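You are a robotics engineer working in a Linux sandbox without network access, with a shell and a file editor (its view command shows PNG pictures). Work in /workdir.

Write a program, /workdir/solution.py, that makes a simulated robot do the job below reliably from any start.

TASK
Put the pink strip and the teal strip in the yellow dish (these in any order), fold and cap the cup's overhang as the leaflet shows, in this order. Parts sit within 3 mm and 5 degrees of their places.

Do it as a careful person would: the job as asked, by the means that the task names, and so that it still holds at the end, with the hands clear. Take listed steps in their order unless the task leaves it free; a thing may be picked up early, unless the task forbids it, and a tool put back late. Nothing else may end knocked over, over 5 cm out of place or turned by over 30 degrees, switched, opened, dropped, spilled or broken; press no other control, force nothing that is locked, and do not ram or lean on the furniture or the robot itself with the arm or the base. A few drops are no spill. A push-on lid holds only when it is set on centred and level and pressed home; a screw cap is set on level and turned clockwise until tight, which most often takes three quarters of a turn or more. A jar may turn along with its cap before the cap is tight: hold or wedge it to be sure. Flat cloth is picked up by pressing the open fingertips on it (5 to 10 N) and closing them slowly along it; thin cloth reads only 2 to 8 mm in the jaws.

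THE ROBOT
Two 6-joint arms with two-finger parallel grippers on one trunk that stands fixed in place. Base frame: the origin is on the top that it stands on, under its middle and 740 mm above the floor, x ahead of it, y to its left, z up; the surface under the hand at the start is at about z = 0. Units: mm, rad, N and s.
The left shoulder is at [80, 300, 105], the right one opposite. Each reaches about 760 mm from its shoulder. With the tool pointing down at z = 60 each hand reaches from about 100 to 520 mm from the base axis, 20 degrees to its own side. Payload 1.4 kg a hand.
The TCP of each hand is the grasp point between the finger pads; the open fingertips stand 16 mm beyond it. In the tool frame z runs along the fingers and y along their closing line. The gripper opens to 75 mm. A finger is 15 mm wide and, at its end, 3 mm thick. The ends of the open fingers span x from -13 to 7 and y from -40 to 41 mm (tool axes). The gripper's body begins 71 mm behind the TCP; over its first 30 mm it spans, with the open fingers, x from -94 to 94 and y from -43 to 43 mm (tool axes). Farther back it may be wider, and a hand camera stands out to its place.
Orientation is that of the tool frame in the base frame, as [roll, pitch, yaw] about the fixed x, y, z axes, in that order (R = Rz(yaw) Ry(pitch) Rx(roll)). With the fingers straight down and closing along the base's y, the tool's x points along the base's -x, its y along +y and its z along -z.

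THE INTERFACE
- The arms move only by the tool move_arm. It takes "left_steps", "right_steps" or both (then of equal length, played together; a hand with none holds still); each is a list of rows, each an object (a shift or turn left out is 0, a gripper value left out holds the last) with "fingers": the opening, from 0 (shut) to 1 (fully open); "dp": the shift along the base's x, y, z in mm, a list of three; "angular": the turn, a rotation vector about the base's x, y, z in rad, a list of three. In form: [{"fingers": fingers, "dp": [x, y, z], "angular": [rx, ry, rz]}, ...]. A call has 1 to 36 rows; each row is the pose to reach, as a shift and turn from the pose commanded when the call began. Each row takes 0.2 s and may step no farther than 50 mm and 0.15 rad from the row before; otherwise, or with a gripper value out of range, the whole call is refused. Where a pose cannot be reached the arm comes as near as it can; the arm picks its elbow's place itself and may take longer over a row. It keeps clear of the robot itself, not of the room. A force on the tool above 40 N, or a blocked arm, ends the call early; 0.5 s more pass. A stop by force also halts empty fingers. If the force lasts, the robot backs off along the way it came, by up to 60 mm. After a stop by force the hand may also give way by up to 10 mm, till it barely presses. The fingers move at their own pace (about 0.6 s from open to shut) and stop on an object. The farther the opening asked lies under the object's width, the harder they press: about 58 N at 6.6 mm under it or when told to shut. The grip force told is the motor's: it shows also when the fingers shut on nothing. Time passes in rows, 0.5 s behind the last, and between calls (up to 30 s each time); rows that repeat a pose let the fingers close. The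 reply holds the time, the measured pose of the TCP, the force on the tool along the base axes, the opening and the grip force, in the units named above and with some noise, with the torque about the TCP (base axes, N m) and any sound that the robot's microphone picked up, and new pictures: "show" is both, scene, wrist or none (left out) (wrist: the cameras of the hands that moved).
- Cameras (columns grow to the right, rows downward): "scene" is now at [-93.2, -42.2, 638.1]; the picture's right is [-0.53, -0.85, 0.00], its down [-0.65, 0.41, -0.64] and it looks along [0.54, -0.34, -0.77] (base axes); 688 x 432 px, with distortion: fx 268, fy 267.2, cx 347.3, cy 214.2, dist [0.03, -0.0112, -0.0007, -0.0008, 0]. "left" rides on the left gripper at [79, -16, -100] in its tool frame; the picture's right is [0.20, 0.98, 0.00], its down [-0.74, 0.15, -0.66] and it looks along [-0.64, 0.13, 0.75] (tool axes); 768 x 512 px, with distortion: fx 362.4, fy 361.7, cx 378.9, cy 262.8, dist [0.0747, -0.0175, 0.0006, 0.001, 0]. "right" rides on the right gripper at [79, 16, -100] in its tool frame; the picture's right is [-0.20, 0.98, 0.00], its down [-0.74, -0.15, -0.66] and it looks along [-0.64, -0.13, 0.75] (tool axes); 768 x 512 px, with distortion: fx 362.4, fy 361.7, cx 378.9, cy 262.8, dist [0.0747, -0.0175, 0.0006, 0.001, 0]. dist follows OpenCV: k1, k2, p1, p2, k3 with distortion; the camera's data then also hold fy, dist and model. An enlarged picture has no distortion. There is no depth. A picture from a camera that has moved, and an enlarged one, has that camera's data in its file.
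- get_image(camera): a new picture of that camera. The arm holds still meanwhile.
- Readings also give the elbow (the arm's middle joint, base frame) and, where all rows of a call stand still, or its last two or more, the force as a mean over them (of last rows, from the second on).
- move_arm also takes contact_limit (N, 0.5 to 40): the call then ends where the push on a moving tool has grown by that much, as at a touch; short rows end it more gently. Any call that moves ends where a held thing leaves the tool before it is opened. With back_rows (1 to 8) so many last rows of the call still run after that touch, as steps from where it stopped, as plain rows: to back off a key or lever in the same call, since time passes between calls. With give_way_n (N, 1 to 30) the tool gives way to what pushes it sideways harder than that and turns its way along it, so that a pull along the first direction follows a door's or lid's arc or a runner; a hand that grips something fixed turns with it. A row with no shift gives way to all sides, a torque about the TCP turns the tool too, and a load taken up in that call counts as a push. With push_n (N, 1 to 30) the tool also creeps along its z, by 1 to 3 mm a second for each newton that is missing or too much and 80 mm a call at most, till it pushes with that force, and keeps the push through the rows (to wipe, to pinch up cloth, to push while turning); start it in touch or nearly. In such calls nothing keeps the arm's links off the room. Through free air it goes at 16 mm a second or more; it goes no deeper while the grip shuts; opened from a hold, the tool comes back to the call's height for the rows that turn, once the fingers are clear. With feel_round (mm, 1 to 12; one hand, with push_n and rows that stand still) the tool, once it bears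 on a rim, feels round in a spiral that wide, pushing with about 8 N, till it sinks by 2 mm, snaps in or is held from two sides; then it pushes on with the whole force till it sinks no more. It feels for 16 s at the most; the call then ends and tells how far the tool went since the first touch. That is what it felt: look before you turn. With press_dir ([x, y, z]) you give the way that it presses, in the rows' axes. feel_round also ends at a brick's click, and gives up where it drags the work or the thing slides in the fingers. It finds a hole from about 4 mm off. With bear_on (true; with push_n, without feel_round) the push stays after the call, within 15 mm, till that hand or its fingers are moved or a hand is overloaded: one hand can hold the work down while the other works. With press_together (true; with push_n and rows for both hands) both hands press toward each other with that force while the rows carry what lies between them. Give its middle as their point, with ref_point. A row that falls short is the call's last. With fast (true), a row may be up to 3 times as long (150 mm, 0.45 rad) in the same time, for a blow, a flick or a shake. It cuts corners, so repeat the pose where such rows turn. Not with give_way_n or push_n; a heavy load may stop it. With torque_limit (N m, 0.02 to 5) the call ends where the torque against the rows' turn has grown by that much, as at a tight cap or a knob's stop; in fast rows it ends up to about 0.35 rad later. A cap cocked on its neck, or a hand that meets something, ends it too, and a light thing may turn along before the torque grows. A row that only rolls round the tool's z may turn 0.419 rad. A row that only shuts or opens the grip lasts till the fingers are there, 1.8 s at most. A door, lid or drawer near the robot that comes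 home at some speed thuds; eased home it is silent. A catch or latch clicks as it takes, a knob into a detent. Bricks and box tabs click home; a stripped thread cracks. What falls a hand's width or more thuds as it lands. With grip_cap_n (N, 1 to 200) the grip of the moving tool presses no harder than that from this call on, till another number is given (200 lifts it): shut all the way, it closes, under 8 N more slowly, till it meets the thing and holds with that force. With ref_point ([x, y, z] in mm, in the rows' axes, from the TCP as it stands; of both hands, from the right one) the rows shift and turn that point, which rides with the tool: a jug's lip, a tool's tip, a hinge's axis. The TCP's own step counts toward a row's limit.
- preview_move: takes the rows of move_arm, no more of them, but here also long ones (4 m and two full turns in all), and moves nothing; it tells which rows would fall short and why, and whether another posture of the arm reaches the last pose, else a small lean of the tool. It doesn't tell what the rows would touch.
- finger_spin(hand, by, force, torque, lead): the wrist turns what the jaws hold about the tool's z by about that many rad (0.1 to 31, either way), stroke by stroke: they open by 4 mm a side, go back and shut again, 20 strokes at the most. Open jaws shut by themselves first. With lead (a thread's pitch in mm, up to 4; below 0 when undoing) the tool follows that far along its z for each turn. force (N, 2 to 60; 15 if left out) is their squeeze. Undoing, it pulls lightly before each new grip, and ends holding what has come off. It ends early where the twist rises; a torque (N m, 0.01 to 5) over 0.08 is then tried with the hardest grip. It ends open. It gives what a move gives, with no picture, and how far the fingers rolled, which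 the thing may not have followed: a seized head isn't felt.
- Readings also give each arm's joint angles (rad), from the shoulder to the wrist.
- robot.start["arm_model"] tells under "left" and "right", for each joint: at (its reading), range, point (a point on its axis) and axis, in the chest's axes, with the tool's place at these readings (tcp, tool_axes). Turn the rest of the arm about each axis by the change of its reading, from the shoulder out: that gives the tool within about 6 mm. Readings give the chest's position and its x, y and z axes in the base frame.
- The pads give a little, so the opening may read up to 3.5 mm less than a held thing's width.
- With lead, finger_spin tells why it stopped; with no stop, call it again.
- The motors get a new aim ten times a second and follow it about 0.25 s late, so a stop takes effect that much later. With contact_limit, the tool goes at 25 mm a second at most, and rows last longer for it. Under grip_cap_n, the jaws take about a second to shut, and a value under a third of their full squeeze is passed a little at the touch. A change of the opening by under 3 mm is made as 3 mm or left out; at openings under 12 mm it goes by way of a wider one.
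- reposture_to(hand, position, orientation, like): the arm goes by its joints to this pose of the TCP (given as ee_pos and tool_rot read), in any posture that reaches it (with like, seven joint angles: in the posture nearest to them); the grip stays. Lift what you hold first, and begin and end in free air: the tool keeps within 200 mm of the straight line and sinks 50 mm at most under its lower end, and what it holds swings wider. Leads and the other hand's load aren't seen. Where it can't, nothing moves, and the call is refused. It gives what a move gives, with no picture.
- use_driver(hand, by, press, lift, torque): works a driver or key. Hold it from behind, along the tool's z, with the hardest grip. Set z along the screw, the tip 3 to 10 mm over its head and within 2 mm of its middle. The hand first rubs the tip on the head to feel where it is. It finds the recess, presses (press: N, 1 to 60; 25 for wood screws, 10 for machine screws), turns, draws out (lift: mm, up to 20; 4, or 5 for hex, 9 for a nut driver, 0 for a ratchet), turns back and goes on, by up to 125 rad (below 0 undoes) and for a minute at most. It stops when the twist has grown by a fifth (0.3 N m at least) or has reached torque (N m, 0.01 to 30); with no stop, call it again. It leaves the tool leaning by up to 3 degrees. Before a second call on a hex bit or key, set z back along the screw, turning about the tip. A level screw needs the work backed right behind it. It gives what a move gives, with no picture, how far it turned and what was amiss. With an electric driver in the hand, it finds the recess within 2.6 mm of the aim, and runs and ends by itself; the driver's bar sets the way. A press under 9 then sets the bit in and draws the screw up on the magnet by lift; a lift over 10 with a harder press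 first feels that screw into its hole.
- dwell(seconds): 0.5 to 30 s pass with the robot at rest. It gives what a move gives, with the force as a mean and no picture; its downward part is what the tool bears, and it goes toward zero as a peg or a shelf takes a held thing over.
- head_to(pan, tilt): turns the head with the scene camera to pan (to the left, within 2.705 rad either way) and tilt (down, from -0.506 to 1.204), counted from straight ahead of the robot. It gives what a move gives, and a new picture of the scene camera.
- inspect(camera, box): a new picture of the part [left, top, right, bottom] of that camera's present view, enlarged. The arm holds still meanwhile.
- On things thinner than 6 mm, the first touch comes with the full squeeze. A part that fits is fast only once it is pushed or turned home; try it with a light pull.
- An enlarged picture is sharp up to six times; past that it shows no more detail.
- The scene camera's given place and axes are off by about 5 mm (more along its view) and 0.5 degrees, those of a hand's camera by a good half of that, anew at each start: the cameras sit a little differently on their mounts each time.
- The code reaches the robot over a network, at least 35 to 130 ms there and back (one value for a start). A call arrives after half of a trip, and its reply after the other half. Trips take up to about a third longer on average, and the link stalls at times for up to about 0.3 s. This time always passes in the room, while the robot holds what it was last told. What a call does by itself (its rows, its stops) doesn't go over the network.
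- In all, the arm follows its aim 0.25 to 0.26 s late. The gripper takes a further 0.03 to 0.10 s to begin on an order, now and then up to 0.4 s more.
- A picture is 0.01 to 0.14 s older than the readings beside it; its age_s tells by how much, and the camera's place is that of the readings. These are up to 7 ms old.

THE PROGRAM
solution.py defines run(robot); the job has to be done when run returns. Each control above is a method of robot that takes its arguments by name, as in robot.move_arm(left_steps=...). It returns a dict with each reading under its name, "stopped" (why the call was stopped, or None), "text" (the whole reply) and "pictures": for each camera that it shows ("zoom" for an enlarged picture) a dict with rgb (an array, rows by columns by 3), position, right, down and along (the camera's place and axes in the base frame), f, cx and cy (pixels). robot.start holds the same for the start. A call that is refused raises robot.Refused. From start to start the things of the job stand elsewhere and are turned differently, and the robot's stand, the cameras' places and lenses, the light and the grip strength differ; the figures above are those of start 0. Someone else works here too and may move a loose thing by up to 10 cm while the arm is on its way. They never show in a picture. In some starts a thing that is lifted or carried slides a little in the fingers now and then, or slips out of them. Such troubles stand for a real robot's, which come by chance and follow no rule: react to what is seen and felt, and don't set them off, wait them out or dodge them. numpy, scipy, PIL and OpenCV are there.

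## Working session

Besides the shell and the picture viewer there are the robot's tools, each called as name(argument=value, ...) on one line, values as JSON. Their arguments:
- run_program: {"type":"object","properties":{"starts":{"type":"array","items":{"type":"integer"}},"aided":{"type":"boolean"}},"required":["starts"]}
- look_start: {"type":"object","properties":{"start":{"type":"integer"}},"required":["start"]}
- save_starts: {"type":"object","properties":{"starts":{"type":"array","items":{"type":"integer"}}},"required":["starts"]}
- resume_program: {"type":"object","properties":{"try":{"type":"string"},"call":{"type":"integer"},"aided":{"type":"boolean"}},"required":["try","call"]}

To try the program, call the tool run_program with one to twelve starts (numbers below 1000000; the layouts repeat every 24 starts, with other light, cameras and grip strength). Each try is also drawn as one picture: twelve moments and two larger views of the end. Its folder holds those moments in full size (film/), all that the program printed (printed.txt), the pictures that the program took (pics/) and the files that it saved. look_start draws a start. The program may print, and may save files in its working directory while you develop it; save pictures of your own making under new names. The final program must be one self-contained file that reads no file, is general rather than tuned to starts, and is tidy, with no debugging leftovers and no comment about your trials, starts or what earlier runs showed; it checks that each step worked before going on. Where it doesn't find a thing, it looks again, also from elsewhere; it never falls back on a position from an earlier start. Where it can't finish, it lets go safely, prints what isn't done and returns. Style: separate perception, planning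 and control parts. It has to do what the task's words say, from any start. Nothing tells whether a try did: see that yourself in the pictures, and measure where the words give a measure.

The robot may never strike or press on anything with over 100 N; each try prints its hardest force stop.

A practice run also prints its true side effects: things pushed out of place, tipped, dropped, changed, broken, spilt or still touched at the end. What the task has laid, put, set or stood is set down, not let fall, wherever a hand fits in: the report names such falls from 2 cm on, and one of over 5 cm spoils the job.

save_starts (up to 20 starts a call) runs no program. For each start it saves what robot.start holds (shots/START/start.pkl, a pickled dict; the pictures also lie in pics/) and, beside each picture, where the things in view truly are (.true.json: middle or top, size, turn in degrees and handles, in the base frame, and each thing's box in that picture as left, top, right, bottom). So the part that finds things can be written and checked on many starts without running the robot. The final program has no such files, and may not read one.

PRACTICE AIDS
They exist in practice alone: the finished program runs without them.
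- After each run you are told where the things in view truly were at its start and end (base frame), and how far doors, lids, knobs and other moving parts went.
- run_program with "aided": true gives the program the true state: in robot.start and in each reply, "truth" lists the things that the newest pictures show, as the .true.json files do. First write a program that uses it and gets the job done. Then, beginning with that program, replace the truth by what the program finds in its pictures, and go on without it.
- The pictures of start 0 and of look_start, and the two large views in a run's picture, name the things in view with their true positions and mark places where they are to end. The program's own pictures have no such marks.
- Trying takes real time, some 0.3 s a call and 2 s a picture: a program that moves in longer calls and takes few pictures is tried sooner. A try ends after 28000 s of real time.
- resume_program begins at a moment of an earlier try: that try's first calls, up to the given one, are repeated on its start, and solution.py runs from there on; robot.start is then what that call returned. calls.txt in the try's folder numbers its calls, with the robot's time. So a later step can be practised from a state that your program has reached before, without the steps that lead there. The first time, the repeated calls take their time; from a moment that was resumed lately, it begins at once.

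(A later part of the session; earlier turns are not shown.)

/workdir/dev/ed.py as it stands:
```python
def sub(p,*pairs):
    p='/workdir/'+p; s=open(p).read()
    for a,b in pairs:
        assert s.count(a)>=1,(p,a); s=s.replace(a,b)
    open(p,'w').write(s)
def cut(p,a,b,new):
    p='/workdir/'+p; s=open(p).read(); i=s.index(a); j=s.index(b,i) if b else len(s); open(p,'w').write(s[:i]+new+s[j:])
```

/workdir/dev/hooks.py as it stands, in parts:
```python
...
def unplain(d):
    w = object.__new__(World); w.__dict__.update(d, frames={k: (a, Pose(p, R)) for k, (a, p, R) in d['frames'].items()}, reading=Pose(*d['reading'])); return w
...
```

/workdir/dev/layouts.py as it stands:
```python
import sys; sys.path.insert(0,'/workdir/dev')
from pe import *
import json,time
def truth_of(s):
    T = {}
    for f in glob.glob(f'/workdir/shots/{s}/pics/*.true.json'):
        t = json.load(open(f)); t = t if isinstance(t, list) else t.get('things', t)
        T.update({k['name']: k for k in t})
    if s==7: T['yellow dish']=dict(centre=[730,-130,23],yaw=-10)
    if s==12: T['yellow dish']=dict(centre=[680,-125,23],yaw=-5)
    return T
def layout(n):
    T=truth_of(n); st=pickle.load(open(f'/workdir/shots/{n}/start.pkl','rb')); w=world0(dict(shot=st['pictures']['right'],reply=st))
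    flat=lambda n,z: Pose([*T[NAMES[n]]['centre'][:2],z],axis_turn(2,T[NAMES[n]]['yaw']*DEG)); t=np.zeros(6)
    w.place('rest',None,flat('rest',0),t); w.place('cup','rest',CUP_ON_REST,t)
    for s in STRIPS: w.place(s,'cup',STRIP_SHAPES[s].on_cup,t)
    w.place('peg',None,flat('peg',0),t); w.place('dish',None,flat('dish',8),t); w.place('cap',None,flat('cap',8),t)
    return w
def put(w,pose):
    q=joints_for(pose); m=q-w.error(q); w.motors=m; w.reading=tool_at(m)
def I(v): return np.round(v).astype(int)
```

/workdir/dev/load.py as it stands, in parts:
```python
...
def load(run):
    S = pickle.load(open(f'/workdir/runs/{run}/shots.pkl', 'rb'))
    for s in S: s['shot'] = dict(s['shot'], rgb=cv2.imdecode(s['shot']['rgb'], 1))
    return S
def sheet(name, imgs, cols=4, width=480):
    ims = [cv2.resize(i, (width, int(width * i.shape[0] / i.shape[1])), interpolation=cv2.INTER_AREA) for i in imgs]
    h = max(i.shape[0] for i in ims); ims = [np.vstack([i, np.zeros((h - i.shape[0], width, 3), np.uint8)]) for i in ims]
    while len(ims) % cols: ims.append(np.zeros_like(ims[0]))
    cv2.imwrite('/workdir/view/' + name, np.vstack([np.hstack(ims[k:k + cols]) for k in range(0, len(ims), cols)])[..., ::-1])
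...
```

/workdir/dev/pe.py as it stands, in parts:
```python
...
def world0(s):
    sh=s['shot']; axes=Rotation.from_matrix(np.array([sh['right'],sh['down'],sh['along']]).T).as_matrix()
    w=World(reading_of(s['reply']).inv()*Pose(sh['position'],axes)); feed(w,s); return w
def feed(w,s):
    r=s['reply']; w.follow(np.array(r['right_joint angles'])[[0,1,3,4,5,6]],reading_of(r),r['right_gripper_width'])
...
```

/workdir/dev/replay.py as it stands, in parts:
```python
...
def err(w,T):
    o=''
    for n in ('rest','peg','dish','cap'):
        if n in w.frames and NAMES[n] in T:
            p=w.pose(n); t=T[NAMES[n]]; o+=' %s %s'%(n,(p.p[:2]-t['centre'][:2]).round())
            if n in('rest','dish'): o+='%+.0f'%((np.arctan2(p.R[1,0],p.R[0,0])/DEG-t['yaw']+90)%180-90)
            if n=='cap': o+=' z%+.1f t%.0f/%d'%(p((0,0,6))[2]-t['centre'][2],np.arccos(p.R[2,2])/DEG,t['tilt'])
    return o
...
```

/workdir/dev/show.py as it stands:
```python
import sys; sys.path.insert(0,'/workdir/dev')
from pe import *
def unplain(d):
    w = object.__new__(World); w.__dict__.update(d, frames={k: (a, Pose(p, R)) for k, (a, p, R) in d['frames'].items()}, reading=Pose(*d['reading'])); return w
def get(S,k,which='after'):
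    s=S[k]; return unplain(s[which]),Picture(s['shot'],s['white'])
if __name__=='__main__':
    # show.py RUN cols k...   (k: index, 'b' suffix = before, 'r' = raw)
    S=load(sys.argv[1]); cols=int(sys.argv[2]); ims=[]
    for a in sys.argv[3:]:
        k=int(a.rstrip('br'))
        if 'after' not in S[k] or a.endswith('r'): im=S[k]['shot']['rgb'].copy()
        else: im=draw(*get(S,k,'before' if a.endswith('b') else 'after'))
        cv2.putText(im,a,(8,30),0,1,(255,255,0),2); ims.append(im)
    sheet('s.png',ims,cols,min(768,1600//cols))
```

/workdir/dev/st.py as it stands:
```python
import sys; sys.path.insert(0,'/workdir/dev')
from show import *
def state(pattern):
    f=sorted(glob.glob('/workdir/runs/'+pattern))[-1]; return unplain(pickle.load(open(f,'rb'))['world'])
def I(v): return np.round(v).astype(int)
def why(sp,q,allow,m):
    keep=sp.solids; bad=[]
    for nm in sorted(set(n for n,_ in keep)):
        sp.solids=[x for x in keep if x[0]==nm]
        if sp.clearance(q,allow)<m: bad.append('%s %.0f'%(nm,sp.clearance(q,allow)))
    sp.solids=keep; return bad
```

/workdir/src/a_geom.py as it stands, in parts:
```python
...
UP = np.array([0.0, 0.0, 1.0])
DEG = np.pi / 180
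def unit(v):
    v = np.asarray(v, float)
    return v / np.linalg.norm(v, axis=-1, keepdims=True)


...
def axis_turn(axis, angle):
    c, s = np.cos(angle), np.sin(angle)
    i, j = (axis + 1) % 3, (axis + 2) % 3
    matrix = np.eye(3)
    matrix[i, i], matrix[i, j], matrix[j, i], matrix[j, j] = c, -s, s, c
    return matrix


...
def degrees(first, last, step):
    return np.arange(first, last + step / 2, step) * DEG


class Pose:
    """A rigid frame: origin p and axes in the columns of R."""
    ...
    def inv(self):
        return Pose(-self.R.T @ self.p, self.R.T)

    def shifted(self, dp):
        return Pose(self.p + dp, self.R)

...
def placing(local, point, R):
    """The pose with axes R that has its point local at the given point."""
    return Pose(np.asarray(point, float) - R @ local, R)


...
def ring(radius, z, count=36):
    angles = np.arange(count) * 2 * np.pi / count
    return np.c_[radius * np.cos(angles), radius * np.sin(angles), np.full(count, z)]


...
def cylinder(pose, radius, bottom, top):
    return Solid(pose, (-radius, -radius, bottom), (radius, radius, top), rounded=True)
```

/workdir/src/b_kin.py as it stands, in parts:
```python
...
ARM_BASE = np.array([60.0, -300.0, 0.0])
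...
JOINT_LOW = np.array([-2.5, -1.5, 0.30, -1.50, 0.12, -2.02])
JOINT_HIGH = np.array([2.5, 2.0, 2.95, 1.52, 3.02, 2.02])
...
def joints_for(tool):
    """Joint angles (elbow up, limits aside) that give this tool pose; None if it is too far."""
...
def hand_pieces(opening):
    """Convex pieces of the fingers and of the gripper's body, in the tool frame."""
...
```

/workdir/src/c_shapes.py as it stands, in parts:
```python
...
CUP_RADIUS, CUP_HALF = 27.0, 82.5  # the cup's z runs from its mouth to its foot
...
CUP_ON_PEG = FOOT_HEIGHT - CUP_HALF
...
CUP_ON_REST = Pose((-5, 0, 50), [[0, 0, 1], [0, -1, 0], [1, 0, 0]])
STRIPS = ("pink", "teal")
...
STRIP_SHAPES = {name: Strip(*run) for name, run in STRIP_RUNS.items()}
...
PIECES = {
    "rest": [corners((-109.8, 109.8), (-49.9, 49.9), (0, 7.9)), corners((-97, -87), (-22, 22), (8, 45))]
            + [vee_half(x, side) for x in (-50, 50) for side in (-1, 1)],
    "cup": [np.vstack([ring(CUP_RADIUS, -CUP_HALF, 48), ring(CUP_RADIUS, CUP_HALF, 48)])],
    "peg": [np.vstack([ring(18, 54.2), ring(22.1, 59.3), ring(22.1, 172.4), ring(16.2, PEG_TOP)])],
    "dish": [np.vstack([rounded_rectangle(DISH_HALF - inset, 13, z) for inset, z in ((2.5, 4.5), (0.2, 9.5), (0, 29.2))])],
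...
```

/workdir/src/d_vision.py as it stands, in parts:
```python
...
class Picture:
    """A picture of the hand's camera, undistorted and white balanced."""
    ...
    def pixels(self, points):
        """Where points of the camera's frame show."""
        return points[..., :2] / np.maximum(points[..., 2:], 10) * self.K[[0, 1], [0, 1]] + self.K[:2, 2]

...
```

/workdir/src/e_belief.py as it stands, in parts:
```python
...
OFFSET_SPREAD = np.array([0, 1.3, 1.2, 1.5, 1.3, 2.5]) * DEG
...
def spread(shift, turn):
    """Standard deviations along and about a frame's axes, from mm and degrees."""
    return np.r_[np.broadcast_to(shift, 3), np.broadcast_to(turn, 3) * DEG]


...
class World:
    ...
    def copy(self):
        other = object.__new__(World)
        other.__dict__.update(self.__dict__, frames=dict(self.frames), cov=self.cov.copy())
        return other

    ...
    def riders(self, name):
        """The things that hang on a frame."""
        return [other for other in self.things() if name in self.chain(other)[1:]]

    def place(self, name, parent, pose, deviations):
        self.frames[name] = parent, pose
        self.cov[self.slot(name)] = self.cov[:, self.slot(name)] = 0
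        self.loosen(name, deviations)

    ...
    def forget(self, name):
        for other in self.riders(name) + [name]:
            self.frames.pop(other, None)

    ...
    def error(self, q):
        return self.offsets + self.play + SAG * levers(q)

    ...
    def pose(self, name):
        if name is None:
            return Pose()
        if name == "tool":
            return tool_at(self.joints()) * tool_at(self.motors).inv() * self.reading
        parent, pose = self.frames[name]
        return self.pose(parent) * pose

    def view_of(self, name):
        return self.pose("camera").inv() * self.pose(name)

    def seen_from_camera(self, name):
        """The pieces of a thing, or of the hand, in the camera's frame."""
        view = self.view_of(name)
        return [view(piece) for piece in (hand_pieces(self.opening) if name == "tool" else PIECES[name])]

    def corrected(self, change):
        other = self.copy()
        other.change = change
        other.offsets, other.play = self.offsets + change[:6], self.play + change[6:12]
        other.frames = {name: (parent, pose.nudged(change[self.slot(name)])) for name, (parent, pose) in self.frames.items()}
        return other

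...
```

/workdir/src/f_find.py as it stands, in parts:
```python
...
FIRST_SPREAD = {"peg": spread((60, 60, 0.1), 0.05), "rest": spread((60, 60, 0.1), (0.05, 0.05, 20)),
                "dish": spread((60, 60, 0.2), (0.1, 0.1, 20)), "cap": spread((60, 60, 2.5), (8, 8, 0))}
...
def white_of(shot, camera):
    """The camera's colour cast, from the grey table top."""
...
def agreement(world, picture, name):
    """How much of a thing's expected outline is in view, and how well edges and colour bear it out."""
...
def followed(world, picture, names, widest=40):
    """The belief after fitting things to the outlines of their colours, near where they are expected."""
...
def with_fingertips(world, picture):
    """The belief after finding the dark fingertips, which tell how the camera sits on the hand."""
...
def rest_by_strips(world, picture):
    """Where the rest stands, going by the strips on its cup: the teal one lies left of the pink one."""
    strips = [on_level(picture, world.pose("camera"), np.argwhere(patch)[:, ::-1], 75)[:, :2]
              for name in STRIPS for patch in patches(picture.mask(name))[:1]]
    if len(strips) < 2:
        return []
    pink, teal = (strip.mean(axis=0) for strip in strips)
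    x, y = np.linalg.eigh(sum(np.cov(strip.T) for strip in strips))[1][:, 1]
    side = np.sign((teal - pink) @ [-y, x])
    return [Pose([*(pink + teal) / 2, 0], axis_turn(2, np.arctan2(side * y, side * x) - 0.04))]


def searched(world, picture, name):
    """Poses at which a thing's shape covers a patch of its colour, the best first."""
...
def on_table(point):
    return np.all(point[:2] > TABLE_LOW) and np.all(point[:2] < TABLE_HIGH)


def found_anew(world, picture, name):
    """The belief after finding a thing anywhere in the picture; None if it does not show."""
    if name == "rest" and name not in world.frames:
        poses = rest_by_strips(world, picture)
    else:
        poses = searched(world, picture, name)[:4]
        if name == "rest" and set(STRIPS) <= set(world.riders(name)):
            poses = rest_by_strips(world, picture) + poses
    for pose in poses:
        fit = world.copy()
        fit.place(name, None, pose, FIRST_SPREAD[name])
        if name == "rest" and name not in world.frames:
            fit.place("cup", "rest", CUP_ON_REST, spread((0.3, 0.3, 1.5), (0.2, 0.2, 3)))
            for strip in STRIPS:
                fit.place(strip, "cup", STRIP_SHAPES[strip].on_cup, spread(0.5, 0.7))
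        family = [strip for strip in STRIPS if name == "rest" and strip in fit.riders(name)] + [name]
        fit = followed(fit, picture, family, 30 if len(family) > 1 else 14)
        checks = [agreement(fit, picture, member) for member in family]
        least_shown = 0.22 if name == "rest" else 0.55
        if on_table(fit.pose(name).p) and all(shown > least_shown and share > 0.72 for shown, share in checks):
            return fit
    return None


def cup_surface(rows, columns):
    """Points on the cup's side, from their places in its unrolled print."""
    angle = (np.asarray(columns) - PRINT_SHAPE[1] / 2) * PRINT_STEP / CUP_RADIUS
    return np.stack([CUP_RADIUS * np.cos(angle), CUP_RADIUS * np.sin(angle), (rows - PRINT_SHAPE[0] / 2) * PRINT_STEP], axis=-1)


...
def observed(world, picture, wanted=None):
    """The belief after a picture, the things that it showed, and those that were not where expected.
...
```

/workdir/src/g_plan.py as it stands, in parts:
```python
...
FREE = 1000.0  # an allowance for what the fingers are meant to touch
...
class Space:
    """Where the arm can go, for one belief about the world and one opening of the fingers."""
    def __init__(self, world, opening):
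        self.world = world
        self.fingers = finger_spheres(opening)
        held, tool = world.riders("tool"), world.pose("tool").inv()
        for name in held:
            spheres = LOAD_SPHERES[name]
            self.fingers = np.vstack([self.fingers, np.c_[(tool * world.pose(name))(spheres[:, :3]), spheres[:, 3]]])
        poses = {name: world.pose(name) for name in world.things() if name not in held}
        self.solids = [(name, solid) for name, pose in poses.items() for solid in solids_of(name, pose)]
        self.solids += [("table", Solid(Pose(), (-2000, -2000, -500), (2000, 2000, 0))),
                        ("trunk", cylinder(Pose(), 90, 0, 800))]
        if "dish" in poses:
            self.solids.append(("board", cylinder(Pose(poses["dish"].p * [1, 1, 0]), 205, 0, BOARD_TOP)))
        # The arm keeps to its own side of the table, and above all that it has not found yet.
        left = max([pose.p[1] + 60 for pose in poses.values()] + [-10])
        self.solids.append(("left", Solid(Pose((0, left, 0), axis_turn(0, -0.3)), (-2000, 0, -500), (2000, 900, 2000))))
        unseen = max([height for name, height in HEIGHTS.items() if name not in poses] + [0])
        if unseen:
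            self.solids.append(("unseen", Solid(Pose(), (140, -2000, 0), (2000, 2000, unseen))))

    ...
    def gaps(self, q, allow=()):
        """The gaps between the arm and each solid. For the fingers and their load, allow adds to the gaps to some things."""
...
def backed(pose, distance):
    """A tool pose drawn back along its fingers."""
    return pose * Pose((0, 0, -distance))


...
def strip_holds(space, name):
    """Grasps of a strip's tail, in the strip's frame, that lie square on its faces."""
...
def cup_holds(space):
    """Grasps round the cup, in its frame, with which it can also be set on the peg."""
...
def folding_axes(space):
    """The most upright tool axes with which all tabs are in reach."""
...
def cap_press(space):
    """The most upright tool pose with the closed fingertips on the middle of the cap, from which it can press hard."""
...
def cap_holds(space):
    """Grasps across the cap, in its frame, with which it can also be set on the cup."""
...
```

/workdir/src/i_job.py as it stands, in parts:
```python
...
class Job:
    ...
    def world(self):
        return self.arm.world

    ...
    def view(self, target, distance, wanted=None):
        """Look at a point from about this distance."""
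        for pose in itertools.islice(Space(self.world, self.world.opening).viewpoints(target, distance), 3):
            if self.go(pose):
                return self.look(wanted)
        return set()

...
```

View /workdir/view/s.png

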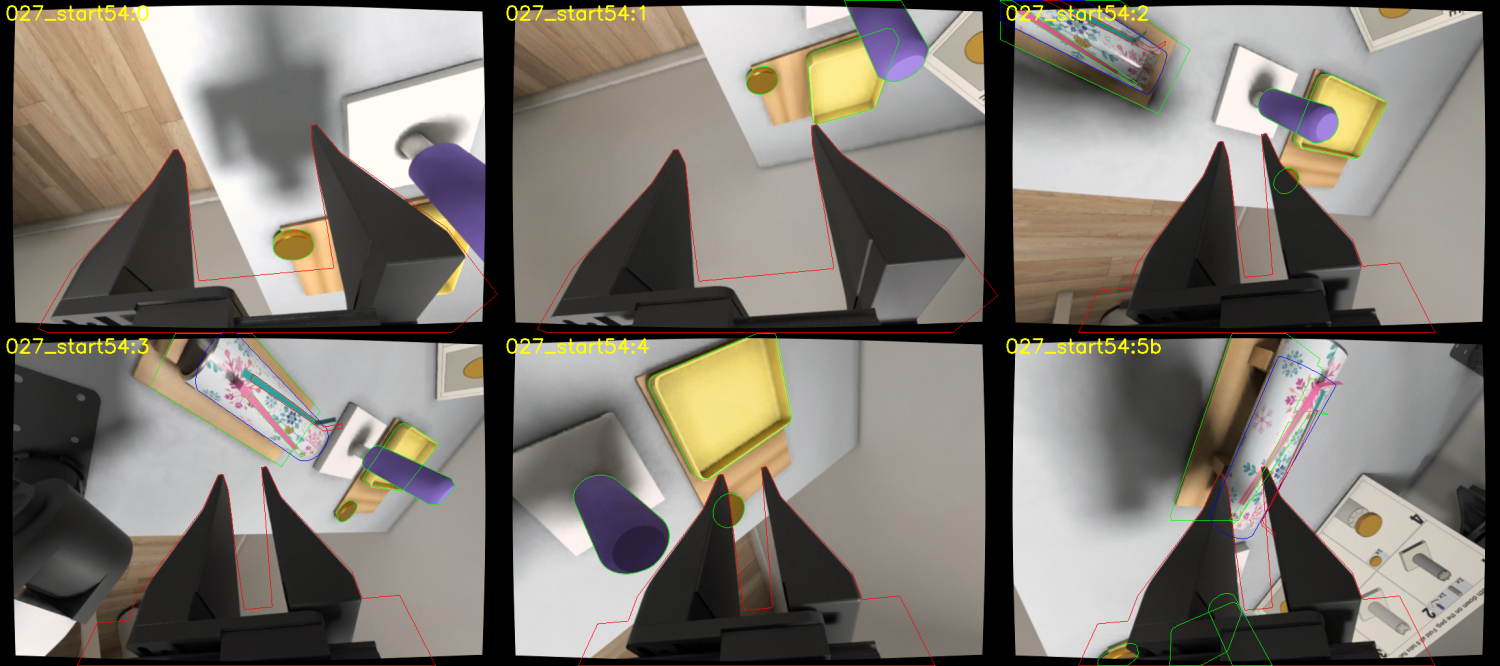

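```bash
cd /workdir && export PYTHONPATH=$PYTHONPATH:dev; cat dev/replay.py; cat > /tmp/t12.py <<'E'
from st import *
for run in sorted(glob.glob('runs/027_*'))+sorted(glob.glob('runs/023_*')):
    S=load(run[5:])
    k=next(k for k in range(len(S)) if 'after' in S[k] and 'rest' in S[k]['after']['frames'])
    w,pic=get(S,k); o=''
    for dx in (-24,-12,0,12,24):
        f=w.copy(); f.place('rest',None,w.pose('rest')*Pose((dx,0,0)),spread((8,8,.1),(.05,.05,3)))
        f=followed(f,pic,['pink','teal','rest'],14); d=(w.pose('rest').inv()*f.pose('rest')).p[0]
        o+=' | %3d: '%d+' '.join('%d'%(100*agreement(f,pic,n)[1]) for n in ('pink','teal','rest'))
    print(run[5:],k,[int(100*agreement(w,pic,n)[0]) for n in ('pink','teal','rest')],o)
E
python3 /tmp/t12.py
```

```text
import sys; sys.path.insert(0,'/workdir/dev')
from pe import *
import time
def err(w,T):
    o=''
    for n in ('rest','peg','dish','cap'):
        if n in w.frames and NAMES[n] in T:
            p=w.pose(n); t=T[NAMES[n]]; o+=' %s %s'%(n,(p.p[:2]-t['centre'][:2]).round())
            if n in('rest','dish'): o+='%+.0f'%((np.arctan2(p.R[1,0],p.R[0,0])/DEG-t['yaw']+90)%180-90)
            if n=='cap': o+=' z%+.1f t%.0f/%d'%(p((0,0,6))[2]-t['centre'][2],np.arccos(p.R[2,2])/DEG,t['tilt'])
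    return o
def replay(run,verbose=True):
    S=load(run); w=world0(S[0]); white=white_of(S[0]['shot'],w.pose('camera')); out=[]
    for k,s in enumerate(S):
        feed(w,s); pic=Picture(s['shot'],white); t=time.time()
        if k<2: w=with_fingertips(w,pic)
        w0=w; w,seen,missed=observed(w,pic)
        if verbose is True or verbose and (missed or k==len(S)-1 or set(w.things())-set(w0.things())): print(k,'%.1fs'%(time.time()-t),' '.join(sorted(seen)),'MISSED %s'%missed if missed else '','|',err(w,S[-1]['truth']),'| dq',w.error(w.motors)/DEG)
        out.append((w.copy(),pic,seen,missed))
    return S,out
if __name__=='__main__':
    S,out=replay(sys.argv[1],True if len(sys.argv)<3 else 2)
    sheet('s.png',[draw(w,p) for w,p,_,_ in out])
027_start49 2 [48, 60, 42]  | -17: 99 25 90 |  -2: 100 100 100 |   0: 100 100 100 |   2: 100 100 100 |  18: 30 97 84
027_start50 2 [76, 86, 44]  | -19: 95 20 72 |  -2: 96 100 100 |   0: 96 100 100 |   2: 96 100 100 |  23: 41 94 80
027_start51 2 [59, 70, 49]  | -17: 99 24 92 |  -3: 99 100 100 |   0: 99 100 100 |   3: 99 100 100 |  22: 26 97 82
027_start53 2 [90, 95, 82]  |  -9: 91 98 87 |  -2: 99 100 100 |   0: 99 100 100 |   3: 95 100 82 |  20: 54 95 85
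027_start54 2 [52, 43, 35]  | -19: 98 45 100 | -16: 99 93 100 |   0: 99 91 84 |   3: 99 91 84 |  21: 95 21 67
027_start58 3 [77, 90, 41]  |  -5: 92 91 96 |   0: 93 100 100 |   0: 93 100 100 |   0: 93 100 100 |   9: 77 93 80
027_start59 2 [98, 99, 74]  | -12: 89 95 94 |  -2: 99 99 100 |   0: 99 99 100 |   2: 99 99 100 |  21: 56 97 78
027_start60 2 [85, 91, 51]  | -17: 94 39 96 |  -3: 100 100 100 |   0: 100 100 100 |   3: 100 100 100 |  22: 48 94 92
027_start62 2 [43, 59, 34]  | -24: 35 98 83 | -11: 99 97 100 |   0: 98 95 95 |   2: 98 95 95 |  23: 20 93 71
027_start63 2 [75, 77, 43]  | -20: 94 23 95 |  -1: 93 100 100 |   0: 93 99 100 |   2: 93 100 100 |  16: 56 97 79
023_start1 2 [44, 55, 38]  | -14: 86 99 88 |  -4: 99 98 99 |   0: 100 100 100 |   3: 100 100 100 |  20: 28 96 84
023_start2 2 [68, 73, 39]  | -18: 23 99 90 |  -3: 97 100 100 |   0: 97 100 100 |   3: 97 100 100 |  22: 30 94 76
023_start4 2 [96, 99, 55]  | -21: 91 17 95 |  -3: 97 100 100 |   0: 97 100 100 |   3: 97 100 100 |  21: 43 95 76
023_start5 2 [90, 95, 82]  |  -9: 92 98 87 |  -2: 99 99 100 |   0: 99 99 100 |   4: 93 100 81 |  18: 55 93 85
023_start6 2 [96, 99, 62]  | -17: 93 38 95 |  -1: 99 99 99 |   0: 99 99 99 |   1: 99 99 99 |  18: 42 95 78
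023_start7 2 [93, 97, 58]  | -15: 95 42 94 |  -2: 98 100 99 |   0: 98 100 99 |   2: 98 100 99 |  23: 46 96 82
```

```bash
cd /workdir && export PYTHONPATH=$PYTHONPATH:dev; python3 - <<'E'
from ed import *
cut('src/f_find.py','def found_anew','def cup_surface','''def found_anew(world, picture, name):
    """The belief after finding a thing anywhere in the picture; None if it does not show."""
    first = name not in world.frames
    strips = [strip for strip in STRIPS if name == "rest" and (first or strip in world.riders(name))]
    poses = rest_by_strips(world, picture) if len(strips) == 2 else []
    if not (first and strips):
        poses += searched(world, picture, name)[:3]
    best, found = 0.72, None
    for pose in poses:
        fit = world.copy()
        fit.place(name, None, pose, FIRST_SPREAD[name])
        if first and strips:
            fit.place("cup", "rest", CUP_ON_REST, spread((0.3, 0.3, 1.5), (0.2, 0.2, 3)))
            for strip in strips:
                fit.place(strip, "cup", STRIP_SHAPES[strip].on_cup, spread(0.5, 0.7))
        fit = followed(fit, picture, [*strips, name], 30 if strips else 14)
        shown, shares = np.transpose([agreement(fit, picture, member) for member in (*strips, name)])
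        whole = shown[-1] > (0.3 if name == "rest" else 0.55) and (not first or np.all(shown[:-1] > 0.7))
        if whole and on_table(fit.pose(name).p) and shares.min() > best:
            best, found = shares.min(), fit
    return found


''')
sub('src/f_find.py',('''    return [Pose([*(pink + teal) / 2, 0], axis_turn(2, np.arctan2(side * y, side * x) - 0.04))]''',
'''    middle = Pose([*(pink + teal) / 2, 0], axis_turn(2, np.arctan2(side * y, side * x) - 0.04))
    return [middle * Pose((along, 0, 0)) for along in (0, -15, 15)]'''),
('"""Where the rest stands, going by','"""Where the rest may stand, going by'))
sub('src/e_belief.py',('''        view = self.view_of(name)
        return [view(piece) for piece in (hand_pieces(self.opening) if name == "tool" else PIECES[name])]
''','''        view = self.view_of(name)
        pieces = [view(piece) for piece in (hand_pieces(self.opening) if name == "tool" else PIECES[name])]
        if name in STRIPS and self.frames[name][0] == "cup":
            cup = self.view_of("cup").inv()
            middles = cup([piece.mean(axis=0) for piece in pieces])
            facing = (unit(middles * [1, 1, 0]) * unit(cup.p - middles)).sum(axis=1)
            return [piece for k, piece in enumerate(pieces) if k == 0 or facing[k] > 0.2]
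        return pieces
'''),('''"""The pieces of a thing, or of the hand, in the camera's frame."""''','''"""The pieces of a thing, or of the hand, in the camera's frame. Those of a strip behind the cup are left out."""'''))
E
cat > /tmp/t13.py <<'E'
from st import *
from replay import *
for run in sys.argv[1:]:
    S=load(run); w=world0(S[0]); white=white_of(S[0]['shot'],w.pose('camera')); o=''
    for k,s in enumerate(S[:10]):
        feed(w,s); pic=Picture(s['shot'],white)
        if k<2: w=with_fingertips(w,pic)
        new='rest' not in w.frames; w,seen,missed=observed(w,pic)
        if new and 'rest' in seen: o+=' found@%d'%k
        if missed: o+=' %d!%s'%(k,','.join(missed))
    print(run,o,'|',err(w,S[-1]['truth']))
E
R=$(cd runs; ls -d 027_* 023_*); python3 /tmp/t13.py $(echo $R | cut -d' ' -f1-8) > /tmp/a.txt & python3 /tmp/t13.py $(echo $R | cut -d' ' -f9-16); wait; cat /tmp/a.txt
```

```text
027_start51  found@5 9!pink |  rest [13. -0.]+0 peg [12.  0.] dish [11.  1.]+0 cap [5. 1.] z+0.5 t11/0
027_start53  found@2 9!pink |  rest [-0.  1.]+0 peg [0. 1.] dish [-0.  1.]-0 cap [ 123. -199.] z-181.5 t0/0
027_start54  found@3 |  rest [-18.   5.]+0 peg [-15.   4.] dish [-15.   4.]-1 cap [-14.   3.] z-1.7 t1/0
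027_start58  found@3 5!teal |  rest [-1. -0.]-0 peg [-1. -1.] dish [-1. -2.]-1 cap [-1. -1.] z-0.8 t1/0
027_start59  found@2 |  rest [-4. -2.]+0 peg [-3. -4.] dish [-3. -4.]-0 cap [ 230. -180.] z-182.2 t1/0
027_start60  found@2 9!pink |  rest [ 0. -2.]+0 peg [ 0. -2.] dish [ 0. -2.]+1 cap [1. 0.] z-2.3 t11/15
027_start62  found@5 9!pink,cup |  rest [-1. -2.]+0 peg [ 1. -2.] dish [1. 1.]+0 cap [185. -87.] z-207.2 t1/0
027_start63  found@2 |  rest [-10.  -1.]+0 peg [-10.   1.] dish [-9.  4.]+0 cap [ 145. -112.] z-185.9 t15/0
023_start1  found@5 8!pink |  rest [ 3. -2.]+0 peg [ 3. -3.] dish [ 2. -3.]-0 cap [ 3. -2.] z-0.7 t1/0
023_start2  found@6 9!pink |  rest [-7.  2.]+0 peg [-8.  6.] dish [-9. 11.]+1 cap [-7.  9.] z+0.1 t1/0
023_start4  found@2 8!pink |  rest [3. 0.]+0 peg [ 4. -1.] dish [ 4. -0.]+0 cap [ 230. -197.] z-180.7 t2/0
023_start5  found@2 8!pink |  rest [0. 0.]+0 peg [1. 0.] dish [0. 2.]+1 cap [-6.  0.] z-35.9 t0/4
023_start6  found@2 9!pink |  rest [-19.   5.]+1 peg [-19.   6.] dish [-20.   7.]+0 cap [-19.   7.] z+1.6 t1/0
023_start7  found@2 9!pink |  rest [-3.  3.]+1 peg [-4.  5.] dish [-6.  9.]+1 cap [ 144. -182.] z-182.7 t1/0
027_start49  found@5 9!pink |  rest [ 2. -1.]+0 peg [ 3. -3.] dish [ 2. -3.]+0 cap [ 256. -125.] z-180.8 t1/0
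027_start50  found@2 |  rest [-6.  2.]-0 peg [-6.  3.] dish [-6.  4.]-0 cap [ 129. -118.] z-180.1 t1/0
```

```bash
cd /workdir && export PYTHONPATH=$PYTHONPATH:dev; cat > /tmp/t14.py <<'E'
from st import *
from collections import Counter
w=state('027_start58/state_pick_strip_pink_1*'); sp=Space(w,22); name='pink'; strip=w.pose(name); print(strip.p,w.error(w.motors)/DEG)
for flip, swing, tip in itertools.product((0, np.pi), degrees(-70, 70, 10), degrees(-4, 4, 4)):
    grasp = placing(np.array([-1.0, 0, 9]), (0, 0, 11.5), axis_turn(0, tip) @ axis_turn(1, np.pi + swing) @ axis_turn(2, flip))
    tool = strip * grasp; P=[backed(tool, 35), tool, tool.shifted(30 * UP)]; Q=[joints_for(p) for p in P]
    if any(q is None for q in Q): continue
    over=np.max([np.maximum(q-w.error(q)-JOINT_HIGH,JOINT_LOW-q+w.error(q)) for q in Q],axis=0)
    if over.max()<0.15: print(int(flip),round(swing/DEG),round(tip/DEG),I(Q[1]/DEG),'over',I(np.maximum(over,0)/DEG),[why(sp,q,{name:FREE,'cup':6},8) for q in Q], I(sp.gaps(Q[0])[:2]))
E
python3 /tmp/t14.py
```

```text
[ 134.1 -144.5   80.4] [ 0.2  0.2  0.4  0.4  0.6 -1.5]
0 60 -4 [-32 -27 173  73  26  36] over [0 0 4 1 0 0] [['board -51', 'cap -51', 'cup -51', 'dish -51', 'left -51', 'peg -51', 'pink -51', 'rest -51', 'table -51', 'teal -51', 'trunk -51'], ['board -50', 'cap -50', 'cup -50', 'dish -50', 'left -50', 'peg -50', 'pink -50', 'rest -50', 'table -50', 'teal -50', 'trunk -50'], ['board -45', 'cap -45', 'cup -45', 'dish -45', 'left -45', 'peg -45', 'pink -45', 'rest -45', 'table -45', 'teal -45', 'trunk -45']] [-51 -44]
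0 60 0 [-34 -28 174  73  26  32] over [0 0 4 1 0 0] [['board -54', 'cap -54', 'cup -54', 'dish -54', 'left -54', 'peg -54', 'pink -54', 'rest -54', 'table -54', 'teal -54', 'trunk -54'], ['board -53', 'cap -53', 'cup -53', 'dish -53', 'left -53', 'peg -53', 'pink -53', 'rest -53', 'table -53', 'teal -53', 'trunk -53'], ['board -46', 'cap -46', 'cup -46', 'dish -46', 'left -46', 'peg -46', 'pink -46', 'rest -46', 'table -46', 'teal -46', 'trunk -46']] [-54 -43]
0 60 4 [-36 -28 174  74  26  27] over [0 0 5 2 0 0] [['board -57', 'cap -57', 'cup -57', 'dish -57', 'left -57', 'peg -57', 'pink -57', 'rest -57', 'table -57', 'teal -57', 'trunk -57'], ['board -56', 'cap -56', 'cup -56', 'dish -56', 'left -56', 'peg -56', 'pink -56', 'rest -56', 'table -56', 'teal -56', 'trunk -56'], ['board -47', 'cap -47', 'cup -47', 'dish -47', 'left -47', 'peg -47', 'pink -47', 'rest -47', 'table -47', 'teal -47', 'trunk -47']] [-57 -43]
0 70 -4 [-30   8 174  58  21  18] over [0 0 4 0 0 0] [['board -45', 'cap -45', 'cup -45', 'dish -45', 'left -45', 'peg -45', 'pink -45', 'rest -45', 'table -45', 'teal -45', 'trunk -45'], ['board -45', 'cap -45', 'cup -45', 'dish -45', 'left -45', 'peg -45', 'pink -45', 'rest -45', 'table -45', 'teal -45', 'trunk -45'], ['board -45', 'cap -45', 'cup -45', 'dish -45', 'left -45', 'peg -45', 'pink -45', 'rest -45', 'table -45', 'teal -45', 'trunk -45']] [-45 -28]
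0 70 0 [-31   7 174  57  20  15] over [0 0 5 0 0 0] [['board -46', 'cap -46', 'cup -46', 'dish -46', 'left -46', 'peg -46', 'pink -46', 'rest -46', 'table -46', 'teal -46', 'trunk -46'], ['board -45', 'cap -45', 'cup -45', 'dish -45', 'left -45', 'peg -45', 'pink -45', 'rest -45', 'table -45', 'teal -45', 'trunk -45'], ['board -45', 'cap -45', 'cup -45', 'dish -45', 'left -45', 'peg -45', 'pink -45', 'rest -45', 'table -45', 'teal -45', 'trunk -45']] [-46 -29]
0 70 4 [-31   7 174  57  19  11] over [0 0 5 0 0 0] [['board -48', 'cap -48', 'cup -48', 'dish -48', 'left -48', 'peg -48', 'pink -48', 'rest -48', 'table -48', 'teal -48', 'trunk -48'], ['board -46', 'cap -46', 'cup -46', 'dish -46', 'left -46', 'peg -46', 'pink -46', 'rest -46', 'table -46', 'teal -46', 'trunk -46'], ['board -46', 'cap -46', 'cup -46', 'dish -46', 'left -46', 'peg -46', 'pink -46', 'rest -46', 'table -46', 'teal -46', 'trunk -46']] [-48 -30]
3 -30 -4 [ 77   6 112  83 101   1] over [0 0 0 4 0 0] [['left 1', 'trunk -15'], ['left 4', 'teal 8', 'trunk -10'], ['trunk -10']] [114  44]
3 -30 0 [ 79   6 112  83 104   5] over [0 0 0 4 0 0] [['left -2', 'trunk -27'], ['cup 8', 'left 2', 'trunk -20'], ['trunk -20']] [114  45]
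3 -30 4 [ 81   7 112  83 107   9] over [0 0 0 4 0 0] [['left -5', 'trunk -38'], ['cup 7', 'left -1', 'trunk -29'], ['left 8', 'trunk -29']] [114  46]
3 -20 -4 [ 77  -3 117  77 101   0] over [0 0 0 0 0 0] [['trunk -18'], ['teal 7', 'trunk -10'], ['trunk -10']] [97 42]
3 -20 0 [ 80  -3 117  77 105   3] over [0 0 0 0 0 0] [['trunk -31'], ['trunk -21'], ['trunk -21']] [94 42]
3 -20 4 [ 82  -3 118  77 108   7] over [0 0 0 0 0 0] [['trunk -44'], ['cup 8', 'trunk -31'], ['trunk -31']] [92 43]
3 -10 -4 [ 77 -13 123  71 101  -2] over [0 0 0 0 0 0] [['trunk -10'], ['teal 7', 'trunk -2'], ['trunk -2']] [75 36]
3 -10 0 [ 80 -13 123  71 105   2] over [0 0 0 0 0 0] [['trunk -27'], ['teal 8', 'trunk -16'], ['trunk -16']] [72 36]
3 -10 4 [ 83 -13 124  71 109   6] over [0 0 0 0 0 0] [['trunk -44'], ['trunk -30'], ['trunk -30']] [69 36]
3 0 -4 [ 77 -24 129  65 101  -4] over [0 0 0 0 0 0] [['trunk -1'], ['teal 7', 'trunk 5'], ['trunk 5']] [55 27]
3 0 0 [ 81 -24 129  65 105   0] over [0 0 0 0 0 0] [['trunk -18'], ['trunk -10'], ['trunk -10']] [51 26]
3 0 4 [ 85 -23 130  65 110   4] over [0 0 0 0 0 0] [['trunk -34'], ['trunk -24'], ['trunk -24']] [48 25]
3 10 -4 [ 77 -35 135  60 100  -6] over [0 0 0 0 0 0] [[], ['board 2', 'cap 2', 'cup 2', 'dish 2', 'left 2', 'peg 2', 'pink 2', 'rest 2', 'table 2', 'teal 2', 'trunk 2'], []] [35 14]
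3 10 0 [ 82 -34 136  60 105  -3] over [0 0 0 0 0 0] [['trunk 5'], ['board -0', 'cap -0', 'cup -0', 'dish -0', 'left -0', 'peg -0', 'pink -0', 'rest -0', 'table -0', 'teal -0', 'trunk -0'], ['trunk 7']] [32 12]
3 10 4 [ 86 -34 136  60 110   1] over [0 0 0 0 0 0] [['trunk -8'], ['board -3', 'cap -3', 'cup -3', 'dish -3', 'left -3', 'peg -3', 'pink -3', 'rest -3', 'table -3', 'teal -3', 'trunk -6'], ['trunk -6']] [28 10]
3 20 -4 [ 75 -46 141  55  98  -9] over [0 0 0 0 0 0] [['board -3', 'cap -3', 'cup -3', 'dish -3', 'left -3', 'peg -3', 'pink -3', 'rest -3', 'table -3', 'teal -3', 'trunk -3'], ['board -18', 'cap -18', 'cup -18', 'dish -18', 'left -18', 'peg -18', 'pink -18', 'rest -18', 'table -18', 'teal -18', 'trunk -18'], ['board 8', 'cap 8', 'cup 8', 'dish 8', 'left 8', 'peg 8', 'pink 8', 'rest 8', 'table 8', 'teal 8', 'trunk 8']] [12 -3]
3 20 0 [ 81 -46 142  55 104  -5] over [0 0 0 0 0 0] [['board -6', 'cap -6', 'cup -6', 'dish -6', 'left -6', 'peg -6', 'pink -6', 'rest -6', 'table -6', 'teal -6', 'trunk -6'], ['board -20', 'cap -20', 'cup -20', 'dish -20', 'left -20', 'peg -20', 'pink -20', 'rest -20', 'table -20', 'teal -20', 'trunk -20'], ['board 5', 'cap 5', 'cup 5', 'dish 5', 'left 5', 'peg 5', 'pink 5', 'rest 5', 'table 5', 'teal 5', 'trunk 5']] [10 -6]
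3 20 4 [ 87 -45 142  55 111  -1] over [0 0 0 0 0 0] [['board -8', 'cap -8', 'cup -8', 'dish -8', 'left -8', 'peg -8', 'pink -8', 'rest -8', 'table -8', 'teal -8', 'trunk -8'], ['board -22', 'cap -22', 'cup -22', 'dish -22', 'left -22', 'peg -22', 'pink -22', 'rest -22', 'table -22', 'teal -22', 'trunk -22'], ['board 3', 'cap 3', 'cup 3', 'dish 3', 'left 3', 'peg 3', 'pink 3', 'rest 3', 'table 3', 'teal 3', 'trunk 3']] [ 6 -8]
3 30 -4 [ 73 -58 147  51  94 -12] over [0 0 0 0 0 0] [['board -21', 'cap -21', 'cup -21', 'dish -21', 'left -21', 'peg -21', 'pink -21', 'rest -21', 'table -21', 'teal -21', 'trunk -21'], ['board -32', 'cap -32', 'cup -32', 'dish -32', 'left -32', 'peg -32', 'pink -32', 'rest -32', 'table -32', 'teal -32', 'trunk -32'], ['board -9', 'cap -9', 'cup -9', 'dish -9', 'left -9', 'peg -9', 'pink -9', 'rest -9', 'table -9', 'teal -9', 'trunk -9']] [-13 -21]
3 30 0 [ 80 -59 148  50 103  -9] over [0 0 0 0 0 0] [['board -25', 'cap -25', 'cup -25', 'dish -25', 'left -25', 'peg -25', 'pink -25', 'rest -25', 'table -25', 'teal -25', 'trunk -25'], ['board -33', 'cap -33', 'cup -33', 'dish -33', 'left -33', 'peg -33', 'pink -33', 'rest -33', 'table -33', 'teal -33', 'trunk -33'], ['board -11', 'cap -11', 'cup -11', 'dish -11', 'left -11', 'peg -11', 'pink -11', 'rest -11', 'table -11', 'teal -11', 'trunk -11']] [-15 -25]
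3 30 4 [ 88 -58 149  51 111  -5] over [0 0 0 0 0 0] [['board -29', 'cap -29', 'cup -29', 'dish -29', 'left -29', 'peg -29', 'pink -29', 'rest -29', 'table -29', 'teal -29', 'trunk -29'], ['board -34', 'cap -34', 'cup -34', 'dish -34', 'left -34', 'peg -34', 'pink -34', 'rest -34', 'table -34', 'teal -34', 'trunk -34'], ['board -13', 'cap -13', 'cup -13', 'dish -13', 'left -13', 'peg -13', 'pink -13', 'rest -13', 'table -13', 'teal -13', 'trunk -13']] [-18 -29]
3 40 -4 [ 67 -71 153  48  87 -17] over [0 0 0 0 0 0] [['board -40', 'cap -40', 'cup -40', 'dish -40', 'left -40', 'peg -40', 'pink -40', 'rest -40', 'table -40', 'teal -40', 'trunk -40'], ['board -33', 'cap -33', 'cup -33', 'dish -33', 'left -33', 'peg -33', 'pink -33', 'rest -33', 'table -33', 'teal -33', 'trunk -33'], ['board -32', 'cap -32', 'cup -32', 'dish -32', 'left -32', 'peg -32', 'pink -32', 'rest -32', 'table -32', 'teal -32', 'trunk -32']] [-40 -31]
3 40 0 [ 77 -72 154  48  98 -13] over [0 0 0 0 0 0] [['board -42', 'cap -42', 'cup -42', 'dish -42', 'left -42', 'peg -42', 'pink -42', 'rest -42', 'table -42', 'teal -42', 'trunk -42'], ['board -34', 'cap -34', 'cup -34', 'dish -34', 'left -34', 'peg -34', 'pink -34', 'rest -34', 'table -34', 'teal -34', 'trunk -34'], ['board -34', 'cap -34', 'cup -34', 'dish -34', 'left -34', 'peg -34', 'pink -34', 'rest -34', 'table -34', 'teal -34', 'trunk -34']] [-42 -37]
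3 40 4 [ 87 -72 155  48 109  -9] over [0 0 0 0 0 0] [['board -44', 'cap -44', 'cup -44', 'dish -44', 'left -44', 'peg -44', 'pink -44', 'rest -44', 'table -44', 'teal -44', 'trunk -44'], ['board -35', 'cap -35', 'cup -35', 'dish -35', 'left -35', 'peg -35', 'pink -35', 'rest -35', 'table -35', 'teal -35', 'trunk -35'], ['board -35', 'cap -35', 'cup -35', 'dish -35', 'left -35', 'peg -35', 'pink -35', 'rest -35', 'table -35', 'teal -35', 'trunk -35']] [-44 -40]
3 50 -4 [ 53 -85 159  47  73 -23] over [0 0 0 0 0 0] [['board -46', 'cap -46', 'cup -46', 'dish -46', 'left -46', 'peg -46', 'pink -46', 'rest -46', 'table -46', 'teal -46', 'trunk -46'], ['board -30', 'cap -30', 'cup -30', 'dish -30', 'left -30', 'peg -30', 'pink -30', 'rest -30', 'table -30', 'teal -30', 'trunk -30'], ['board -30', 'cap -30', 'cup -30', 'dish -30', 'left -30', 'peg -30', 'pink -30', 'rest -30', 'table -30', 'teal -30', 'trunk -30']] [-46 -11]
3 50 0 [ 67 -87 160  47  88 -19] over [0 6 0 0 0 0] [['board -48', 'cap -48', 'cup -48', 'dish -48', 'left -48', 'peg -48', 'pink -48', 'rest -48', 'table -48', 'teal -48', 'trunk -48'], ['board -30', 'cap -30', 'cup -30', 'dish -30', 'left -30', 'peg -30', 'pink -30', 'rest -30', 'table -30', 'teal -30', 'trunk -30'], ['board -30', 'cap -30', 'cup -30', 'dish -30', 'left -30', 'peg -30', 'pink -30', 'rest -30', 'table -30', 'teal -30', 'trunk -30']] [-48 -26]
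3 50 4 [ 83 -88 160  47 103 -14] over [0 2 0 0 0 0] [['board -50', 'cap -50', 'cup -50', 'dish -50', 'left -50', 'peg -50', 'pink -50', 'rest -50', 'table -50', 'teal -50', 'trunk -50'], ['board -30', 'cap -30', 'cup -30', 'dish -30', 'left -30', 'peg -30', 'pink -30', 'rest -30', 'table -30', 'teal -30', 'trunk -30'], ['board -30', 'cap -30', 'cup -30', 'dish -30', 'left -30', 'peg -30', 'pink -30', 'rest -30', 'table -30', 'teal -30', 'trunk -30']] [-50 -34]
```

```bash
cd /workdir && ls runs/027_start58/film; python3 - <<'E'
import cv2,glob
f=sorted(glob.glob('/workdir/runs/027_start58/film/*'))
ims=[cv2.imread(x) for x in (f[5],f[-1])]; print([i.shape for i in ims])
import numpy as np
cv2.imwrite('/workdir/view/s.png',np.hstack([cv2.resize(i,(760,int(760*i.shape[0]/i.shape[1])))[:470] for i in ims]))
E
```

```text
00_0s.png
01_5s.png
02_5s.png
03_12s.png
04_22s.png
05_31s.png
06_31s.png
07_37s.png
08_42s.png
09_48s.png
10_48s.png
11_50s.png
[(400, 640, 3), (400, 640, 3)]
```

View /workdir/view/s.png

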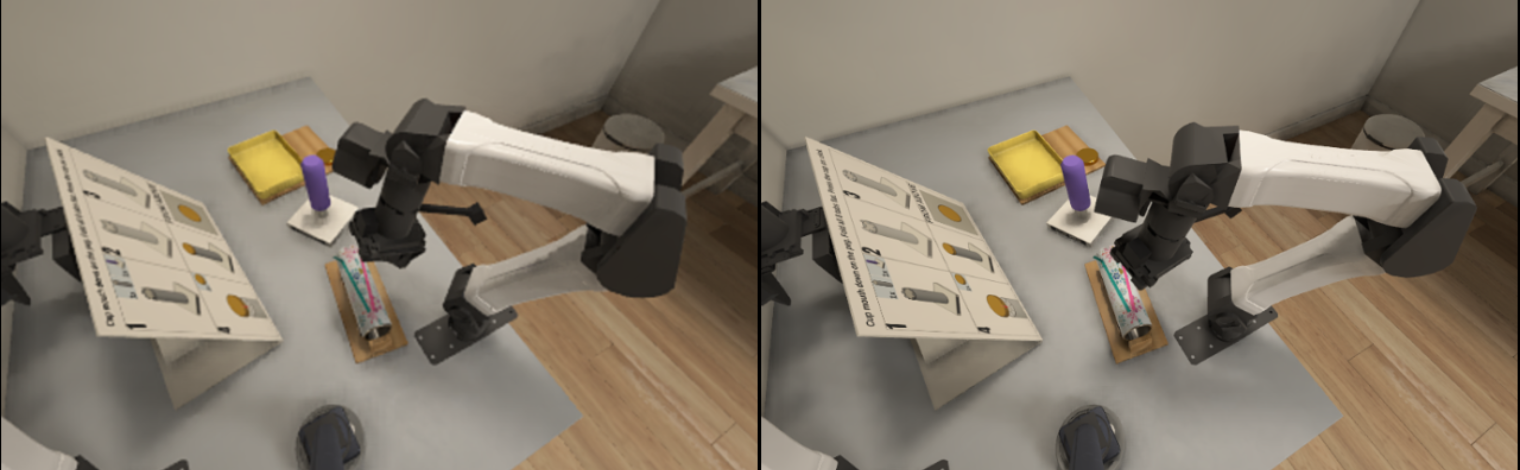

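```bash
cd /workdir && export PYTHONPATH=$PYTHONPATH:dev; cat > /tmp/t15.py <<'E'
from st import *
c=[]
for run in sorted(glob.glob('runs/027_*')):
    S=load(run[5:])
    for k in range(min(len(S),22)):
        if 'after' in S[k]:
            w=unplain(S[k]['after']); p=w.pose('camera').inv()(np.array([0,0,100.])); u=p[:2]/max(p[2],1)
            if p[2]>0: c.append((abs(u[0])/1.05+abs(u[1]+.2)/.7,run[5:],k))
ims=[]; used=set()
for _,run,k in sorted(c):
    if run in used: continue
    used.add(run); w,pic=get(load(run),k); im=np.clip(255*(pic.rgb/255)**.6,0,255).astype(np.uint8).copy()
    for z in (0,100,200,300):
        P=w.pose('camera').inv()(ring(60,z))
        if P[:,2].min()>20: cv2.polylines(im,[I(pic.pixels(P)).astype(np.int32)],True,(255,0,0),1)
    ims.append(im)
    if len(ims)==3: break
sheet('s.png',ims,3,520)
E
python3 /tmp/t15.py
```

```text
(no output)
```

View /workdir/view/s.png

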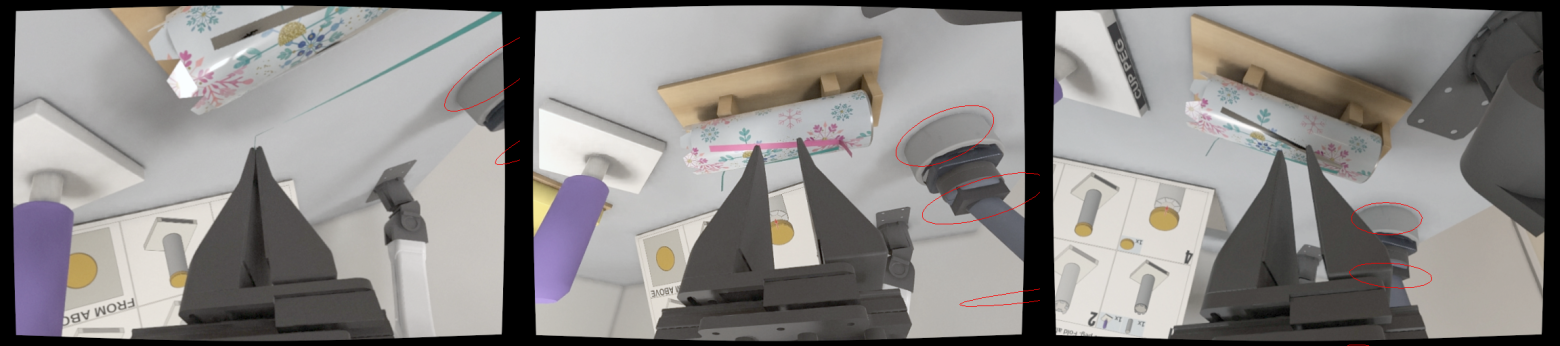

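```bash
cd /workdir && export PYTHONPATH=$PYTHONPATH:dev; python3 - <<'E'
from ed import *
sub('src/g_plan.py',('''("trunk", cylinder(Pose(), 90, 0, 800))]''','''("trunk", cylinder(Pose(), 60, 0, 110)), ("mast", cylinder(Pose(), 40, 0, 800))]'''))
E
cat > dev/feas.py <<'E'
from layouts import *
rng=np.random.default_rng(int(sys.argv[1])); what=sys.argv[2]
for n in range(24):
    o=''
    for rep in range(3):
        w=layout(n); w.offsets=rng.normal(size=6)*OFFSET_SPREAD*1.2*(rep>0)
        if 's' in what:
          for s in STRIPS:
            if next(strip_holds(Space(w,22),s),None) is None: o+=' %d:%s'%(rep,s)
            w.forget(s)
        for s in STRIPS: w.forget(s)
        if 'u' in what and next(cup_holds(Space(w,75)),None) is None: o+=' %d:cup'%rep
        w.place('cup','peg',Pose((0,0,CUP_ON_PEG)),np.zeros(6))
        if 'u' in what and folding_axes(Space(w,0)) is None: o+=' %d:fold'%rep
        if 'c' in what and next(cap_holds(Space(w,72)),None) is None: o+=' %d:cap'%rep
        r=np.linalg.norm((w.pose('cap').p-ARM_BASE)[:2])
        w.place('cap','cup',Pose((0,0,CUP_HALF-5.5)),np.zeros(6))
        if 'u' in what and cap_press(Space(w,0)) is None: o+=' %d:press'%rep
    if o: print(n,int(r),o)
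E
time python3 dev/feas.py 0 suc
```

```text
8 745  0:cap 1:cap 2:cap
9 744  0:cap 1:cap 2:cap
12 695  0:cap 1:cap 2:cap
13 704  0:cap 1:cap 2:cap
16 695  0:cap 1:cap 2:cap
17 721  0:cap 1:cap 2:cap
20 756  0:cap 1:cap 2:cap
real	0m25.307s
user	0m25.332s
sys	0m0.096s
```

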